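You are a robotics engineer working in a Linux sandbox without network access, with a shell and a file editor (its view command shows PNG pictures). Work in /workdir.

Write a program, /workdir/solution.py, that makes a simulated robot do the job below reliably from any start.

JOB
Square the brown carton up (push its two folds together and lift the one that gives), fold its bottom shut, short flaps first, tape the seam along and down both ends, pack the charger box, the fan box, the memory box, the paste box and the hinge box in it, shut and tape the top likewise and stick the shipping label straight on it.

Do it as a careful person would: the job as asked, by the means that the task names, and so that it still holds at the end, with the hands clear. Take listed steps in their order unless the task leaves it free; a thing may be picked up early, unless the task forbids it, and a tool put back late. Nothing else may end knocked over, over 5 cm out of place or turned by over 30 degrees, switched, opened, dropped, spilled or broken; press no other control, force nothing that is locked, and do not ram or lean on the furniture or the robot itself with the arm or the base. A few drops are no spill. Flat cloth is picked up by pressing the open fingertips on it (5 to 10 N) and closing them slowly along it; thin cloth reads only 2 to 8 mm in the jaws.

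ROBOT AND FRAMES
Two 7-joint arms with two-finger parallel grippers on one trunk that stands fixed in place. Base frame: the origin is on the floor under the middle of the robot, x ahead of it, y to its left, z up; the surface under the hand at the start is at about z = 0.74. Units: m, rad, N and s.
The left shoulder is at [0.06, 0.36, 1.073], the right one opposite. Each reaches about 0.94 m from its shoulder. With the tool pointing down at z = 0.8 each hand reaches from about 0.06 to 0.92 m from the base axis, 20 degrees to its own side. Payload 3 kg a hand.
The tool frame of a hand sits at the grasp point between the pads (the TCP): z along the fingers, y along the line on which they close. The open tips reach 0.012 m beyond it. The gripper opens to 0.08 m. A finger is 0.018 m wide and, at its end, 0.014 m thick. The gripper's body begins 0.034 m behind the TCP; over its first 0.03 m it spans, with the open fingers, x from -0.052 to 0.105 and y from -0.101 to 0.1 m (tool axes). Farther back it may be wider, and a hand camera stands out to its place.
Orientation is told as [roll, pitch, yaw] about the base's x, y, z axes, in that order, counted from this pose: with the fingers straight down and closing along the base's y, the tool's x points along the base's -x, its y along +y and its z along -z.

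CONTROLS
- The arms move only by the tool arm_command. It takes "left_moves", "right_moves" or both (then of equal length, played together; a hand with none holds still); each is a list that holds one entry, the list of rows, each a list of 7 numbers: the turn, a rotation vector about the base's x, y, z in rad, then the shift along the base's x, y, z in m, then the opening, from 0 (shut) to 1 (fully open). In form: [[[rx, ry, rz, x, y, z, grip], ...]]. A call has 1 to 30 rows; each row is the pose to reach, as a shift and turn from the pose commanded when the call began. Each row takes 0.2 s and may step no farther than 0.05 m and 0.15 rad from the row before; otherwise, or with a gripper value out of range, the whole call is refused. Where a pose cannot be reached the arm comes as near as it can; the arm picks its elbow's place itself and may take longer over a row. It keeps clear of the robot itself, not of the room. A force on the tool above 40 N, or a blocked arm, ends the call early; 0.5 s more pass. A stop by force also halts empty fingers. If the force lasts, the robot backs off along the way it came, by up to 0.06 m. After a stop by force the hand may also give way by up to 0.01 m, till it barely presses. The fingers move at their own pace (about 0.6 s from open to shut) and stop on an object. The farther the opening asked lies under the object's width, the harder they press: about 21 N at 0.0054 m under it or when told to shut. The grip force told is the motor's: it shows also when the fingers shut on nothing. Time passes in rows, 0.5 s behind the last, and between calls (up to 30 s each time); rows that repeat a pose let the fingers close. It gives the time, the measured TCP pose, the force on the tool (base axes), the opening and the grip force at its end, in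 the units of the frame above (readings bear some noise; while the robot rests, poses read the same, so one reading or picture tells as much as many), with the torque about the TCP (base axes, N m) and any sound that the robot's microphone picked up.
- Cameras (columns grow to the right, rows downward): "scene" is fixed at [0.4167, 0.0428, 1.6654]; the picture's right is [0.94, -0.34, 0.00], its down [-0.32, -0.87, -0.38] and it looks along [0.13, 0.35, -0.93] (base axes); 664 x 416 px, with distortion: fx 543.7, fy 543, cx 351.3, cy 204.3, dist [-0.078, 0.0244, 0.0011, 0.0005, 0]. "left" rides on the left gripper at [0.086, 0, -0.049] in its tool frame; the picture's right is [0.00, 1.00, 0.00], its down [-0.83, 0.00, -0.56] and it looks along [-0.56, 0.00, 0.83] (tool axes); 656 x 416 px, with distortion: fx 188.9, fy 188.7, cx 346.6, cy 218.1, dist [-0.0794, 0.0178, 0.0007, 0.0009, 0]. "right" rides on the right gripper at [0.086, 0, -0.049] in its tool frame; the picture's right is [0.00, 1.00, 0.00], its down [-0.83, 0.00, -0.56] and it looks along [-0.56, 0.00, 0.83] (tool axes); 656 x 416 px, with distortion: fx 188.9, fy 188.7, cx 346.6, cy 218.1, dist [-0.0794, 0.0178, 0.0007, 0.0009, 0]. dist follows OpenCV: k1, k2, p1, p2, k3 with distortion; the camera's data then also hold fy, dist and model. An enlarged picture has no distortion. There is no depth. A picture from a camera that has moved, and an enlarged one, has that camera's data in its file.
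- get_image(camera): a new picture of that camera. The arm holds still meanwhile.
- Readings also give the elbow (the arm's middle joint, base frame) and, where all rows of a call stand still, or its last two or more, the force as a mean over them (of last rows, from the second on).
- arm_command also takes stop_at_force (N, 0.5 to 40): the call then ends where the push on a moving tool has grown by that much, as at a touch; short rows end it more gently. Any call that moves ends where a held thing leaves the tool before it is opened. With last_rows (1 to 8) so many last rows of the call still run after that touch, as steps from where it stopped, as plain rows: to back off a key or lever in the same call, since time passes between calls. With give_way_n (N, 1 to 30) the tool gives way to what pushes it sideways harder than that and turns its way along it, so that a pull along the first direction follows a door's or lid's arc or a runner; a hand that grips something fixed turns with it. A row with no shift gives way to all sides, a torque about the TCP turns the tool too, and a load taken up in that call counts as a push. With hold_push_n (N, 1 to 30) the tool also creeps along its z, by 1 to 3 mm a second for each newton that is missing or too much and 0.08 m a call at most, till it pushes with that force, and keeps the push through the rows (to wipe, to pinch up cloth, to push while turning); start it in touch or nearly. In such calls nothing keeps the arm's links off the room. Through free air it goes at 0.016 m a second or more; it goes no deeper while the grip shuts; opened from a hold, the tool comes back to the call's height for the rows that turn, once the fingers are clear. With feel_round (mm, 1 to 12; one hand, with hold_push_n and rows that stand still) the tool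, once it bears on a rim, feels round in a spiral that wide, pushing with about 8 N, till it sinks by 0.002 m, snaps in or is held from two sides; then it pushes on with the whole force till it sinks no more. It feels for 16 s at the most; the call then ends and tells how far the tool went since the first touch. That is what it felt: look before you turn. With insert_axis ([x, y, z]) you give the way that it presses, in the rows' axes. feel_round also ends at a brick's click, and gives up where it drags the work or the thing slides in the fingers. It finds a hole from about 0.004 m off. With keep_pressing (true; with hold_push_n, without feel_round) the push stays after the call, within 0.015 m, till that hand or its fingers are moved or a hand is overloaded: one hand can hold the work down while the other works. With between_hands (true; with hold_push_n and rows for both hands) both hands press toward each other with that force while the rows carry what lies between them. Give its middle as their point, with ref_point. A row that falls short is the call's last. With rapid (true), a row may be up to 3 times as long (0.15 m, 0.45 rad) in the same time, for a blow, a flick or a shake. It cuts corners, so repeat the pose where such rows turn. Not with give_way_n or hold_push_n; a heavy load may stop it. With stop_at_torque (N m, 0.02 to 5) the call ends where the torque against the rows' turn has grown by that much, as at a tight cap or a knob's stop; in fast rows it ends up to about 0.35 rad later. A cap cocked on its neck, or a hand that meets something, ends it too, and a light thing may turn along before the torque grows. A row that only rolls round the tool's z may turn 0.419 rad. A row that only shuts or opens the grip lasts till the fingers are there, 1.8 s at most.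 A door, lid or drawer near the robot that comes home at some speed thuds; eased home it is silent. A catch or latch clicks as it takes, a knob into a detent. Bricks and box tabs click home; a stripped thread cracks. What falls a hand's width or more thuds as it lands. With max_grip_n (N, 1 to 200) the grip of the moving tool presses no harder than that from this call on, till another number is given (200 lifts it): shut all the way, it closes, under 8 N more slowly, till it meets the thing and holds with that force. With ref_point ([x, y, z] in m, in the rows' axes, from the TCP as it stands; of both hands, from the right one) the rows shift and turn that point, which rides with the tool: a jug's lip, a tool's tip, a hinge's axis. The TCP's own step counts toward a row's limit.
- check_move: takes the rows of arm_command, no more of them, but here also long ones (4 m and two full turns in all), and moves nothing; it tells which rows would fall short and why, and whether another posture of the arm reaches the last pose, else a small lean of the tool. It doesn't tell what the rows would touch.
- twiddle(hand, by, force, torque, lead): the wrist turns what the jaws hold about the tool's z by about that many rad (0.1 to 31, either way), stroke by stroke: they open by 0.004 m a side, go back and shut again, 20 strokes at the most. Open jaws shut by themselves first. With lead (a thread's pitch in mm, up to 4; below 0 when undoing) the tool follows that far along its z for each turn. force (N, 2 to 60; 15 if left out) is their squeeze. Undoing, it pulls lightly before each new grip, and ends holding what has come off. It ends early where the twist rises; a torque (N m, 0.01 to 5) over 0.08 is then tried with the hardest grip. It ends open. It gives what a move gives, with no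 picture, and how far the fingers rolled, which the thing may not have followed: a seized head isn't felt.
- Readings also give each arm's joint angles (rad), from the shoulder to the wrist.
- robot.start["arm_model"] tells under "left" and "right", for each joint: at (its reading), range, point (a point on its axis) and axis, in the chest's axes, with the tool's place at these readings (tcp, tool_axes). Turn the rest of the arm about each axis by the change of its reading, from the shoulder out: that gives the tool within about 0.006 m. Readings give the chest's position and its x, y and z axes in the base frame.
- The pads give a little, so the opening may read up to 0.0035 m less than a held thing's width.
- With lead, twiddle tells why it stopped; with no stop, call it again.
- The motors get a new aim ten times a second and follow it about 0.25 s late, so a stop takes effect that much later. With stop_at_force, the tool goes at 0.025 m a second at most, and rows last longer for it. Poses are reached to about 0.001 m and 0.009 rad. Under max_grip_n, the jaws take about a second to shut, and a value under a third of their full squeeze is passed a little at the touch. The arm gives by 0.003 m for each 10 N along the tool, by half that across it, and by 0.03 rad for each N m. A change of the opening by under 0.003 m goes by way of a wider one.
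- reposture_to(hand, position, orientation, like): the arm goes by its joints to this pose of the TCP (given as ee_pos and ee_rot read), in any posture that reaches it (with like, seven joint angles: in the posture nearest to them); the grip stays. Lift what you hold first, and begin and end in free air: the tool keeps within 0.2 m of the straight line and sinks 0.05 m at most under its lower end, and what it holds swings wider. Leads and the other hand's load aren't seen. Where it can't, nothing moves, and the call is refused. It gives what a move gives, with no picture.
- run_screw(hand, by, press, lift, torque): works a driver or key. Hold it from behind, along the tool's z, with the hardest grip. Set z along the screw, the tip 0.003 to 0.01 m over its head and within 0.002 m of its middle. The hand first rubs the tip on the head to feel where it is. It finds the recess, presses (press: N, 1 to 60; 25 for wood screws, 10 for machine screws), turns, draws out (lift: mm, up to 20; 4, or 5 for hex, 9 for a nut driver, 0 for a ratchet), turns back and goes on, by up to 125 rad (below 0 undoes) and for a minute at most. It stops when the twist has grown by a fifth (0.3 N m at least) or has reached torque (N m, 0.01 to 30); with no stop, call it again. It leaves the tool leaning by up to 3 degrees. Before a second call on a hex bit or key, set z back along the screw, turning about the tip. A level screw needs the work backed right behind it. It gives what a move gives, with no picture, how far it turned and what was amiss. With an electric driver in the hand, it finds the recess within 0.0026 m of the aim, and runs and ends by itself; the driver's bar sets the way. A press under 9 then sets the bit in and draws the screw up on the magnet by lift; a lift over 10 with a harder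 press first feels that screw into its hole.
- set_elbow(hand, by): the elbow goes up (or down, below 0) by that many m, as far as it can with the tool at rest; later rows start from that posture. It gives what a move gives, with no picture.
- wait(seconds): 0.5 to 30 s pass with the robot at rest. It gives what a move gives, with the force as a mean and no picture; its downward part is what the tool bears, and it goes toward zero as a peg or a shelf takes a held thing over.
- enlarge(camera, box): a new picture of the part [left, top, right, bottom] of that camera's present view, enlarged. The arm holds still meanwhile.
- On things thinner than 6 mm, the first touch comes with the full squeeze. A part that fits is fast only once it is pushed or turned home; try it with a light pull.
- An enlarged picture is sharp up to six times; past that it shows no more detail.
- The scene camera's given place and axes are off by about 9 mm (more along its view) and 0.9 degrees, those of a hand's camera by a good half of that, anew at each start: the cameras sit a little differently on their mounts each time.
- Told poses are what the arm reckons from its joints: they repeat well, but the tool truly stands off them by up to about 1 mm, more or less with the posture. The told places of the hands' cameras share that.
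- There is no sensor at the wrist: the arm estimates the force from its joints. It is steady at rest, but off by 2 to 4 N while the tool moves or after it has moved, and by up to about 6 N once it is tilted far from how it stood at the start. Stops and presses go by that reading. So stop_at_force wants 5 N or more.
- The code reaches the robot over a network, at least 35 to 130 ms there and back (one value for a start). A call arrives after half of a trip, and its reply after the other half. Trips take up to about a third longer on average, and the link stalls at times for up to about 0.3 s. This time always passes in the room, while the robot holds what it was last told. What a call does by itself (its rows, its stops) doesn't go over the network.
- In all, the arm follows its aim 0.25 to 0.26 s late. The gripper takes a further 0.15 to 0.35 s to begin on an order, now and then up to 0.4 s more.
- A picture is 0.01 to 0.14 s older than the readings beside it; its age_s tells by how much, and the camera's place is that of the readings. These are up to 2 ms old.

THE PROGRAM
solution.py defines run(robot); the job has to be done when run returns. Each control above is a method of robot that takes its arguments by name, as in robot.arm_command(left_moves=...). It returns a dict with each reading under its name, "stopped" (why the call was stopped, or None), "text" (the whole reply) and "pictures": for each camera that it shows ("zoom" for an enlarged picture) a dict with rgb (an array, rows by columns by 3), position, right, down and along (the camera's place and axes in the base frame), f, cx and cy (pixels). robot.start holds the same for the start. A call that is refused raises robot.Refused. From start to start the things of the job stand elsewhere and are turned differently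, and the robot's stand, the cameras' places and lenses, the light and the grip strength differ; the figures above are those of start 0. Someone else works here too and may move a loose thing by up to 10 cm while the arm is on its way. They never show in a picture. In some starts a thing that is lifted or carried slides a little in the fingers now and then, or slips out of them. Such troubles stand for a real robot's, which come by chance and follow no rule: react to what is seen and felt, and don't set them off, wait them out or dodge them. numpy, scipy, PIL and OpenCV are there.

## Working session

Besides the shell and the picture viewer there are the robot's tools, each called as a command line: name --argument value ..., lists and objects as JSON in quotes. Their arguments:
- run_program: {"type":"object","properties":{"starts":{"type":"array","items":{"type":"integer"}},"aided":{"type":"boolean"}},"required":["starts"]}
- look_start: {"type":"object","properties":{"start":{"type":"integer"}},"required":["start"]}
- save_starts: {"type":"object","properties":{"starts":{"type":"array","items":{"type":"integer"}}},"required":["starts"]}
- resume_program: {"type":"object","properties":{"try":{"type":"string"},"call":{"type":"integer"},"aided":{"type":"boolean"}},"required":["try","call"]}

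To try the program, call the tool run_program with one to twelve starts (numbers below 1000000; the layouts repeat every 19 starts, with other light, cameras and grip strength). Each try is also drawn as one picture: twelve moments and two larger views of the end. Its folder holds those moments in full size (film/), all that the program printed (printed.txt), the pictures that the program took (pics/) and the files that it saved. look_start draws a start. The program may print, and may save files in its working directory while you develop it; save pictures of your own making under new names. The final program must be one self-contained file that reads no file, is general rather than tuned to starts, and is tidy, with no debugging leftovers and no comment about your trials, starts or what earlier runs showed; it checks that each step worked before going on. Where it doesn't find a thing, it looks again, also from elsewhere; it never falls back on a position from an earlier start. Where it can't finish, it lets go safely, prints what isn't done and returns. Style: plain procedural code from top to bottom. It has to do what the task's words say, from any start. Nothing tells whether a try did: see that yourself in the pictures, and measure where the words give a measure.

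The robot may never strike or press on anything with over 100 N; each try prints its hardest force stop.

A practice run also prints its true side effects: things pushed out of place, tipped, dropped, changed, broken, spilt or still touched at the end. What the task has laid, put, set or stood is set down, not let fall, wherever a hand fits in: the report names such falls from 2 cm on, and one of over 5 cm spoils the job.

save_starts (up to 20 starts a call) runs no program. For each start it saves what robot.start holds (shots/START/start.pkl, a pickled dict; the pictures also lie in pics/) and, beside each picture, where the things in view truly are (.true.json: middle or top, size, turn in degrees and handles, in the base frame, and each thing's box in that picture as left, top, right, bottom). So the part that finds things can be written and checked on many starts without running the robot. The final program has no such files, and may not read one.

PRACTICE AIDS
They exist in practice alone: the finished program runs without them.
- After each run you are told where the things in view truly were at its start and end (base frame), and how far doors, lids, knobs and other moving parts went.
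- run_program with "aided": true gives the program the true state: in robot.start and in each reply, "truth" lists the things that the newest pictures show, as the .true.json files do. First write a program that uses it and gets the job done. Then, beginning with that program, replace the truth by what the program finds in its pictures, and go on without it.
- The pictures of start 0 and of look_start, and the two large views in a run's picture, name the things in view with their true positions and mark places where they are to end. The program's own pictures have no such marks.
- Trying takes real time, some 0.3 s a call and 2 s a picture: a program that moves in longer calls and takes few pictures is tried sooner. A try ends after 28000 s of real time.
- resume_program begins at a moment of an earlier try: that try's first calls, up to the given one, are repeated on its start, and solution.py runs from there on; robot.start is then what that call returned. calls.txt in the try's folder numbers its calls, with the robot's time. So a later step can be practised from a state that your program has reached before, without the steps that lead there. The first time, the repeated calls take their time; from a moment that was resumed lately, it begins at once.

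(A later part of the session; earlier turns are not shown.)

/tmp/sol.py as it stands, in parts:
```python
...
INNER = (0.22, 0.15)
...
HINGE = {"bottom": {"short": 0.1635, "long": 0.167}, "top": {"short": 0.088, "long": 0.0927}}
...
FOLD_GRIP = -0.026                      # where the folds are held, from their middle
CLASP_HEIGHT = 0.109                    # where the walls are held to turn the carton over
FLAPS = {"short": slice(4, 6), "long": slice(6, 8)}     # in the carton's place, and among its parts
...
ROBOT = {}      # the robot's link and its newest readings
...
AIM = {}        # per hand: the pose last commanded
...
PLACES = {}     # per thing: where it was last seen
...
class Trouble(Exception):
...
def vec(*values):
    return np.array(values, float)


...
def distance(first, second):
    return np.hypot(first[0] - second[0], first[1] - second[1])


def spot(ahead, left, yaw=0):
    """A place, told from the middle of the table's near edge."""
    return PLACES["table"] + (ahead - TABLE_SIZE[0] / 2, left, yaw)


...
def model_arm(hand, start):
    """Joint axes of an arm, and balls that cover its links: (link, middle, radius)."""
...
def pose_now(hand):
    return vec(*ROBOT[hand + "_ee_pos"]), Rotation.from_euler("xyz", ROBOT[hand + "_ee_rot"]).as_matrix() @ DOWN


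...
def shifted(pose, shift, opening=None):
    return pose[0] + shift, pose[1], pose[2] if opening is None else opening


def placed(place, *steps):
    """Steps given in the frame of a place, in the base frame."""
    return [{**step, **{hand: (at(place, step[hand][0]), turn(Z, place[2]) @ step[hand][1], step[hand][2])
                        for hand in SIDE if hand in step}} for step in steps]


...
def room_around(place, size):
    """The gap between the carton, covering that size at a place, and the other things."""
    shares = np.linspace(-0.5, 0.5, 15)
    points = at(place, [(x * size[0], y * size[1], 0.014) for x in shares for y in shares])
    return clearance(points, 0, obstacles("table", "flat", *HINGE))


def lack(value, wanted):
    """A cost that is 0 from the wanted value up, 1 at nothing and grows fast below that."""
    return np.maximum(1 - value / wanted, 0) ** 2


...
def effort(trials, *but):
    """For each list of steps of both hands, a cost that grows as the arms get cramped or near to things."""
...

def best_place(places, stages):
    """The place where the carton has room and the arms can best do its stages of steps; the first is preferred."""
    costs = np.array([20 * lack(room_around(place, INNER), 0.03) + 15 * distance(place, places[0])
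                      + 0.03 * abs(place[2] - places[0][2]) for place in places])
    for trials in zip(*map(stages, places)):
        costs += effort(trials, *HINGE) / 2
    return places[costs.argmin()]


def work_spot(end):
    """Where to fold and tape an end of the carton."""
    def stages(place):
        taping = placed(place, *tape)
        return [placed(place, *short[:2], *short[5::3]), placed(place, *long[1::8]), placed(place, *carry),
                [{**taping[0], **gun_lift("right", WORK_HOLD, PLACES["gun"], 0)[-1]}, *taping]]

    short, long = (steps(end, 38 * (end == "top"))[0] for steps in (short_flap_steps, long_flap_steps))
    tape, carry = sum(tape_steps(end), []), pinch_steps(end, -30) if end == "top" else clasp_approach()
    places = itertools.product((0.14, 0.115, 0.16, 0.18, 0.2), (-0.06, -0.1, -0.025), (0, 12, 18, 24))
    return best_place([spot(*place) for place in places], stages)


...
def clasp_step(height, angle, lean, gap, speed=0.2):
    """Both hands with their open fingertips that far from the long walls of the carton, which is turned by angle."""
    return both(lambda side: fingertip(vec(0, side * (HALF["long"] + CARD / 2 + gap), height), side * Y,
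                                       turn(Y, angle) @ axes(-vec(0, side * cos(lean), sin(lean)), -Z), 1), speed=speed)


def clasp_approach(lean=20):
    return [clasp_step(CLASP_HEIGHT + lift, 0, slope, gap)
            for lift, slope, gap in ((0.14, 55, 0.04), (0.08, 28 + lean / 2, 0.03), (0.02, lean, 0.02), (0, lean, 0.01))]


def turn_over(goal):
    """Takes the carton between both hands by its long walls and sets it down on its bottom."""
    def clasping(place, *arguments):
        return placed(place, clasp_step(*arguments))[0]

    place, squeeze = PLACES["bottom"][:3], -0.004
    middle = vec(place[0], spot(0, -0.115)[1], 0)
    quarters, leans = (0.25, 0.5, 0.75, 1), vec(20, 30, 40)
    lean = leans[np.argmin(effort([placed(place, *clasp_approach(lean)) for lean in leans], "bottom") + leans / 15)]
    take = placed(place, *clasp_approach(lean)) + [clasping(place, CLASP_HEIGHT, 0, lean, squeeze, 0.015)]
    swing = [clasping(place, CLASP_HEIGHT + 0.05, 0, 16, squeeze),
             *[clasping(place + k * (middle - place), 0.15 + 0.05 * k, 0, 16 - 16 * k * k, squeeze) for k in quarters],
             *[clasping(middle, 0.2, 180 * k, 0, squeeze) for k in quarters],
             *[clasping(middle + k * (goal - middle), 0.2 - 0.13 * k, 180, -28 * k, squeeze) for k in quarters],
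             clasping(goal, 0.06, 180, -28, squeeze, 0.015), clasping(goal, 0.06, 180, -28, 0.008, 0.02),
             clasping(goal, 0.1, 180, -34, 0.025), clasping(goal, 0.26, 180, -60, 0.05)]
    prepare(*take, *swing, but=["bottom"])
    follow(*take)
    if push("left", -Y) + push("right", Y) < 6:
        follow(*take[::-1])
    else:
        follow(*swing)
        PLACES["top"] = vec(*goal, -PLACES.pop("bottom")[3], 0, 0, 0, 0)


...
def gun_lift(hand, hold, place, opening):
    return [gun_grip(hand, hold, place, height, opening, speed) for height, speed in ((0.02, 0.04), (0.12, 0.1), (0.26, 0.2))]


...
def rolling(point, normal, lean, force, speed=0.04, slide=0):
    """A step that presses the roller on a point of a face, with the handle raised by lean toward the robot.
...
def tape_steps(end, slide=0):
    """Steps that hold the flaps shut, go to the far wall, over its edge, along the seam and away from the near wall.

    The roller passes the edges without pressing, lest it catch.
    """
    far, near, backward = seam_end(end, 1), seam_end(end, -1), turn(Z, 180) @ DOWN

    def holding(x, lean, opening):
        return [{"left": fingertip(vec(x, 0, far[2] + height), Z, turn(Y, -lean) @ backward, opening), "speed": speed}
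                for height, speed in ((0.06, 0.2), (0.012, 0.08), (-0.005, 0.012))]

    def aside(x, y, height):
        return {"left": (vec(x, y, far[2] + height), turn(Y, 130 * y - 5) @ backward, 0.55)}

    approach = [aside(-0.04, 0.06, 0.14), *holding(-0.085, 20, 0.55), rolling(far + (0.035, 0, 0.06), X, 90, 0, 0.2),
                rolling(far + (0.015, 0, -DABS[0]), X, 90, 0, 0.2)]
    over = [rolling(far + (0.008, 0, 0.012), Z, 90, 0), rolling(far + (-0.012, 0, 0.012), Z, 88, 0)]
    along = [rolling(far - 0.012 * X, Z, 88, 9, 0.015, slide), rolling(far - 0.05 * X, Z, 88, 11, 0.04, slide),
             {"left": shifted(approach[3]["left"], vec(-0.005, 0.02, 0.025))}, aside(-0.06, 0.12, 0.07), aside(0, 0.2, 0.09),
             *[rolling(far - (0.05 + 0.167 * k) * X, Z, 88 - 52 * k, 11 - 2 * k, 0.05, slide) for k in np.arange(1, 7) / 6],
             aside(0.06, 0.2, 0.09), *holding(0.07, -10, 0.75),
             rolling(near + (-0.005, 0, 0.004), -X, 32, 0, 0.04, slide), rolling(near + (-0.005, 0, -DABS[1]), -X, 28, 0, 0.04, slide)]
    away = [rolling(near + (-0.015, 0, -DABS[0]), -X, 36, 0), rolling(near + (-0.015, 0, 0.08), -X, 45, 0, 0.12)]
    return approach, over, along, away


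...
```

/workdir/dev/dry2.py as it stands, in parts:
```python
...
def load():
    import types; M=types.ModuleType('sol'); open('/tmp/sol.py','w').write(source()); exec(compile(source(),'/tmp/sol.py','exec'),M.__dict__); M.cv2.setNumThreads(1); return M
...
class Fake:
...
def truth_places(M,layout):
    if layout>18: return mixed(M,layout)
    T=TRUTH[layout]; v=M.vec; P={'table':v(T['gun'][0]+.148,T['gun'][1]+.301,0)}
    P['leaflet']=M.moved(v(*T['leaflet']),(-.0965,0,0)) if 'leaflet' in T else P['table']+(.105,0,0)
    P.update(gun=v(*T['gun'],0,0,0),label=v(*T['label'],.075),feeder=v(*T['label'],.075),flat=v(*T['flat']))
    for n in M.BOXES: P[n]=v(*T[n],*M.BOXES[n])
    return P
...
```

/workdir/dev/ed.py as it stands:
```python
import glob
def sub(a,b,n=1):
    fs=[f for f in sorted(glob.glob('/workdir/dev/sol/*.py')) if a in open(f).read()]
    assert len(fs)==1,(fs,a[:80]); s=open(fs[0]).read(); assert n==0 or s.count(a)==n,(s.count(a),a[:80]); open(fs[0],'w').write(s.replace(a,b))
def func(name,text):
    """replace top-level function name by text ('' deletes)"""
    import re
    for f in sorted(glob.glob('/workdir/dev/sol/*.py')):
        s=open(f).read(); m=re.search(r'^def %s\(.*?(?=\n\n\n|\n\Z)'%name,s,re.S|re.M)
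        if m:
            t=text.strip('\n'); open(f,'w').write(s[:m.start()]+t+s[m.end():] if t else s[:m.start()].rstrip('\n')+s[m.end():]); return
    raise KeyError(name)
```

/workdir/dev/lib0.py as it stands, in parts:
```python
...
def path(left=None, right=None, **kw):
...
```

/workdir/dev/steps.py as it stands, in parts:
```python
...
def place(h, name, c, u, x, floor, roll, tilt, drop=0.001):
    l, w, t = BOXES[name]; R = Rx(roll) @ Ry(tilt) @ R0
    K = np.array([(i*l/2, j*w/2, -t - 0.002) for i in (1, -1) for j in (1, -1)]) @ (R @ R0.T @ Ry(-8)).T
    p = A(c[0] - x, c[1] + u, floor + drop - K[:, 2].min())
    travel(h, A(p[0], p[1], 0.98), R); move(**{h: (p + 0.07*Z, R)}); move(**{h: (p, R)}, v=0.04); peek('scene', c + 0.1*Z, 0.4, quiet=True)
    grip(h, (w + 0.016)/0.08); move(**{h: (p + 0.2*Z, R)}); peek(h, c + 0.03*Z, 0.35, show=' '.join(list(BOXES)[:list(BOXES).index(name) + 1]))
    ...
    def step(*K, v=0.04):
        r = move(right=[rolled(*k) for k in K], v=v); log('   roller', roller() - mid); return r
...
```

```bash
cd /workdir/dev; cat > /tmp/e1.py <<'E'
from ed import *
func('best_place','''def best_place(places, stages):
    """The place where the carton has room and the arms can best do its stages of steps, even if it drifts meanwhile.

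    The first place is preferred.
    """
    def strain(some):
        return sum(effort(trials, *HINGE) for trials in zip(*map(stages, some))) / 2

    places = np.array(places)
    strains = strain(places)
    costs = strains + [20 * lack(room_around(place, INNER), 0.03) + 15 * distance(place, places[0])
                       + 0.03 * abs(place[2] - places[0][2]) for place in places]
    few = np.argsort(costs)[:8]
    risks = sum(np.clip(strain(places[few] + drift) - strains[few], 0, 20) / 5 for drift in DRIFTS)
    return places[few[np.argmin(costs[few] + risks)]]
''')
sub('''if end == "top" else clasp_approach()''','''if end == "top" else clasp_approach(40)''')
sub('''(-0.06, -0.1, -0.025), (0, 12, 18, 24))''','''(-0.06, -0.1, -0.025), (0, 8, 13, 18, 24))''')
func('clasp_approach','''def clasp_approach(lean):
    """Steps down to the walls; the left hand comes from ahead, where its elbow is less cramped."""
    keys = (0.14, 55, 0.04, 0.05), (0.08, 28 + lean / 2, 0.03, 0.05), (0.02, lean, 0.02, 0.015), (0, lean, 0.01, 0)
    steps = [clasp_step(CLASP_HEIGHT + lift, 0, slope, gap) for lift, slope, gap, _ in keys]
    return [dict(step, left=shifted(step["left"], key[3] * X)) for step, key in zip(steps, keys)]
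''')
sub('''clasping(place, CLASP_HEIGHT + 0.05, 0, 16, squeeze),''','''clasping(place + (middle - place) / 8, CLASP_HEIGHT + 0.05, 0, 16, squeeze),''')
sub('''rolling(far + (0.035, 0, 0.06), X, 90, 0, 0.2)''','''rolling(far + (0.025, 0, 0.06), X, 90, 0, 0.2)''')
sub('''CLASP_HEIGHT = 0.109 ''','''DRIFTS = [(x, 0.004, yaw) for x in (-0.012, 0.008) for yaw in (-2, 5)]   # how far folding may shift and turn the carton
CLASP_HEIGHT = 0.109 ''')
E
cp /tmp/e1.py ./e1_tmp.py; python3 e1_tmp.py; rm e1_tmp.py; cd ..; diff -r dev/sol /tmp/sol_081 | grep -c '^<'
cat > /tmp/w4.py <<'E'
import sys; sys.path.insert(0,'/workdir/dev')
from dry2 import *
import itertools
np.set_printoptions(precision=0)
def go(L):
    M=load(); R=Fake(M,L,False); M.ROBOT.update(R.start,link=R,sounds='')
    for h in M.SIDE: M.model_arm(h,R.start); M.AIM[h]=(*M.pose_now(h),1.)
    M.PLACES.update(truth_places(M,L)); M.PLACES.pop('flat')
    p=M.work_spot('bottom')
    P=[p+d for d in [(0,0,0)]+[(x,0,y) for x in (-.016,.01) for y in (-3,2,6)]]
    tape=sum(M.tape_steps('bottom'),[])
    def tp(p): t=M.placed(p,*tape); return [{**t[0], **M.gun_lift("right", M.WORK_HOLD, M.PLACES["gun"], 0)[-1]}, *t]
    def cl(place,l):
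        middle = M.vec(place[0], M.spot(0, -0.115)[1], 0); c=lambda pl,*a:M.placed(pl,M.clasp_step(*a))[0]
        return M.placed(place,*M.clasp_approach(l))+[c(place,.109,0,l,-.004),c(place+(middle-place)/8,.159,0,16,-.004)]+[c(place + k * (middle - place), 0.15 + 0.05 * k, 0, 16 - 16 * k * k, -.004) for k in (.25,.5,.75,1)]
    C=np.array([M.effort([cl(q,l) for q in P])+l/15 for l in (20,40)])
    return f"L{L} tab {M.PLACES['table'][0]:.2f},{M.PLACES['table'][1]:.2f} {np.round(p,3).tolist()} room {M.room_around(p,M.INNER):.3f} tape {M.effort([tp(q) for q in P])} clasp {C.min(0)} lean {20+20*C.argmin(0)[0]}"
with Pool(2) as P:
    for o in P.imap(go,[5,11]+[i for i in range(19) if i not in (5,11)]): print(o,flush=True)
E
time timeout 200 python3 /tmp/w4.py
```

```text
24
L5 tab 0.60,0.19 [0.41, 0.13, 18.0] room 0.027 tape [ 6. 38.  8. 14.  4.  6.  8.] clasp [ 7.  8.  9. 10.  7.  7.  8.] lean 40
L11 tab 0.75,0.19 [0.515, 0.13, 8.0] room 0.057 tape [ 1. 47.  1.  1.  4.  1.  1.] clasp [3. 2. 2. 3. 3. 5. 7.] lean 20
L0 tab 0.70,0.24 [0.465, 0.14, 13.0] room 0.077 tape [ 1. 35.  2.  2.  3.  1.  2.] clasp [5. 3. 4. 6. 5. 7. 7.] lean 40
L1 tab 0.70,0.14 [0.49, 0.115, 13.0] room 0.033 tape [1. 2. 2. 3. 1. 1. 2.] clasp [5. 2. 3. 4. 5. 6. 6.] lean 40
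L2 tab 0.70,0.14 [0.49, 0.115, 13.0] room 0.054 tape [1. 2. 2. 3. 1. 1. 2.] clasp [5. 2. 3. 4. 5. 6. 6.] lean 40
L3 tab 0.75,0.14 [0.515, 0.115, 13.0] room 0.087 tape [1. 1. 1. 2. 1. 1. 2.] clasp [2. 2. 2. 2. 2. 4. 4.] lean 20
L4 tab 0.75,0.14 [0.515, 0.115, 13.0] room 0.103 tape [1. 1. 1. 2. 1. 1. 2.] clasp [2. 2. 2. 2. 2. 4. 4.] lean 20
L6 tab 0.70,0.14 [0.49, 0.115, 13.0] room 0.031 tape [1. 2. 2. 3. 1. 1. 2.] clasp [5. 2. 3. 4. 5. 6. 6.] lean 40
L7 tab 0.70,0.14 [0.465, 0.115, 13.0] room 0.093 tape [2. 6. 3. 4. 2. 2. 3.] clasp [3. 2. 2. 2. 3. 4. 4.] lean 20
L8 tab 0.70,0.14 [0.49, 0.115, 13.0] room 0.049 tape [1. 2. 2. 3. 1. 1. 2.] clasp [5. 2. 3. 4. 5. 6. 6.] lean 40
L9 tab 0.70,0.19 [0.465, 0.165, 18.0] room 0.056 tape [2. 3. 2. 2. 1. 1. 2.] clasp [3. 2. 2. 2. 4. 4. 4.] lean 20
L10 tab 0.70,0.14 [0.465, 0.115, 13.0] room 0.052 tape [2. 6. 3. 4. 2. 2. 3.] clasp [2. 2. 2. 2. 2. 4. 4.] lean 20
real	3m20.014s
user	0m0.102s
sys	0m0.033s
```

```bash
cd /workdir; sed -i 's/if end == "top" else clasp_approach(40)/if end == "top" else clasp_approach(20)/' dev/sol/50_carton.py; sed -i 's/\[5,11\]+\[i for i in range(19) if i not in (5,11)\]/[5,11,0,1]/' /tmp/w4.py; time timeout 100 python3 /tmp/w4.py
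```

```text
L5 tab 0.60,0.19 [0.41, 0.165, 24.0] room 0.015 tape [6. 7. 8. 8. 5. 5. 5.] clasp [ 7.  8.  9. 84.  7.  7.  7.] lean 40
L11 tab 0.75,0.19 [0.515, 0.13, 8.0] room 0.057 tape [ 1. 47.  1.  1.  4.  1.  1.] clasp [3. 2. 2. 3. 3. 5. 7.] lean 20
L0 tab 0.70,0.24 [0.465, 0.18, 13.0] room 0.071 tape [ 3. 89.  3.  3.  6.  2.  2.] clasp [5. 2. 3. 5. 5. 7. 7.] lean 40
L1 tab 0.70,0.14 [0.465, 0.115, 13.0] room 0.058 tape [2. 6. 3. 4. 2. 2. 3.] clasp [2. 2. 2. 2. 2. 4. 4.] lean 20
real	1m9.902s
user	2m9.739s
sys	0m8.364s
```

```bash
cd /workdir; time NOISE=1 STOP=stick_label timeout 170 python3 dev/dry2.py 5,11 | cut -c1-220; python3 dev/build.py final; python3 -m pyflakes solution.py 2>&1 | head -5; diff solution.py /tmp/solution_081.py
```

```text
== 5: 320 calls, 731 s sim, cpu 97
  push_flaps:bot: l.q4 45
  run_tape:bot: r.q4 55
  tape_runs:: l.q4 49 r.q4 41
  lay_gun:: r.q6 53 r.q7 10
  turn_over:: l.q4 49
  push_flaps:top: l.q4 58
  put_in:mem: l.hand/top -8
  put_in:pas: l.hand/top -1
  put_in:cha: l.hand/top 5
  put_in:fan: l.hand/top -3
  (0.080,-0.060,-12)-1+1 (0.160,-0.025,24) (0.120,-0.055,0) lean40 (0.120,-0.030,90) DRAGm+ m:l30,8 p:l30,32 c:l195,20 f:l180,8 h:l180,8 (0.200,-0.060
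== 11: 309 calls, 705 s sim, cpu 93
  stand_up:: r.hand/gun 2
  tape_runs:: r.q5 71
  put_in:mem: l.hand/top -8
  put_in:pas: l.hand/top -1
  put_in:cha: l.hand/top 5
  put_in:fan: l.hand/top -5
  (0.050,-0.040,0)+1+1 (0.115,-0.060,8) (0.085,-0.055,0) lean20 (0.085,-0.030,90) DRAGm- m:l210,20 p:l0,8 c:l30,20 f:l270,-4 h:l15,8 (0.115,-0.060,13)
1769 lines
python3.13: No module named pyflakes
32d31
< DRIFTS = [(x, 0.004, yaw) for x in (-0.012, 0.008) for yaw in (-2, 5)]   # how far folding may shift and turn the carton
989,1002c988,993
<     """The place where the carton has room and the arms can best do its stages of steps, even if it drifts meanwhile.
< 
<     The first place is preferred.
<     """
<     def strain(some):
<         return sum(effort(trials, *HINGE) for trials in zip(*map(stages, some))) / 2
< 
<     places = np.array(places)
<     strains = strain(places)
<     costs = strains + [20 * lack(room_around(place, INNER), 0.03) + 15 * distance(place, places[0])
<                        + 0.03 * abs(place[2] - places[0][2]) for place in places]
<     few = np.argsort(costs)[:8]
<     risks = sum(np.clip(strain(places[few] + drift) - strains[few], 0, 20) / 5 for drift in DRIFTS)
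<     return places[few[np.argmin(costs[few] + risks)]]
---
>     """The place where the carton has room and the arms can best do its stages of steps; the first is preferred."""
>     costs = np.array([20 * lack(room_around(place, INNER), 0.03) + 15 * distance(place, places[0])
>                       + 0.03 * abs(place[2] - places[0][2]) for place in places])
>     for trials in zip(*map(stages, places)):
>         costs += effort(trials, *HINGE) / 2
>     return places[costs.argmin()]
1013,1014c1004,1005
<     tape, carry = sum(tape_steps(end), []), pinch_steps(end, -30) if end == "top" else clasp_approach(20)
<     places = itertools.product((0.14, 0.115, 0.16, 0.18, 0.2), (-0.06, -0.1, -0.025), (0, 8, 13, 18, 24))
---
>     tape, carry = sum(tape_steps(end), []), pinch_steps(end, -30) if end == "top" else clasp_approach()
>     places = itertools.product((0.14, 0.115, 0.16, 0.18, 0.2), (-0.06, -0.1, -0.025), (0, 12, 18, 24))
1063,1067c1054,1056
< def clasp_approach(lean):
<     """Steps down to the walls; the left hand comes from ahead, where its elbow is less cramped."""
<     keys = (0.14, 55, 0.04, 0.05), (0.08, 28 + lean / 2, 0.03, 0.05), (0.02, lean, 0.02, 0.015), (0, lean, 0.01, 0)
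<     steps = [clasp_step(CLASP_HEIGHT + lift, 0, slope, gap) for lift, slope, gap, _ in keys]
<     return [dict(step, left=shifted(step["left"], key[3] * X)) for step, key in zip(steps, keys)]
---
> def clasp_approach(lean=20):
>     return [clasp_step(CLASP_HEIGHT + lift, 0, slope, gap)
>             for lift, slope, gap in ((0.14, 55, 0.04), (0.08, 28 + lean / 2, 0.03), (0.02, lean, 0.02), (0, lean, 0.01))]
1080c1069
<     swing = [clasping(place + (middle - place) / 8, CLASP_HEIGHT + 0.05, 0, 16, squeeze),
---
>     swing = [clasping(place, CLASP_HEIGHT + 0.05, 0, 16, squeeze),
1368c1357
<     approach = [aside(-0.04, 0.06, 0.14), *holding(-0.085, 20, 0.55), rolling(far + (0.025, 0, 0.06), X, 90, 0, 0.2),
---
>     approach = [aside(-0.04, 0.06, 0.14), *holding(-0.085, 20, 0.55), rolling(far + (0.035, 0, 0.06), X, 90, 0, 0.2),
real	1m37.008s
user	3m1.052s
sys	0m7.838s
```

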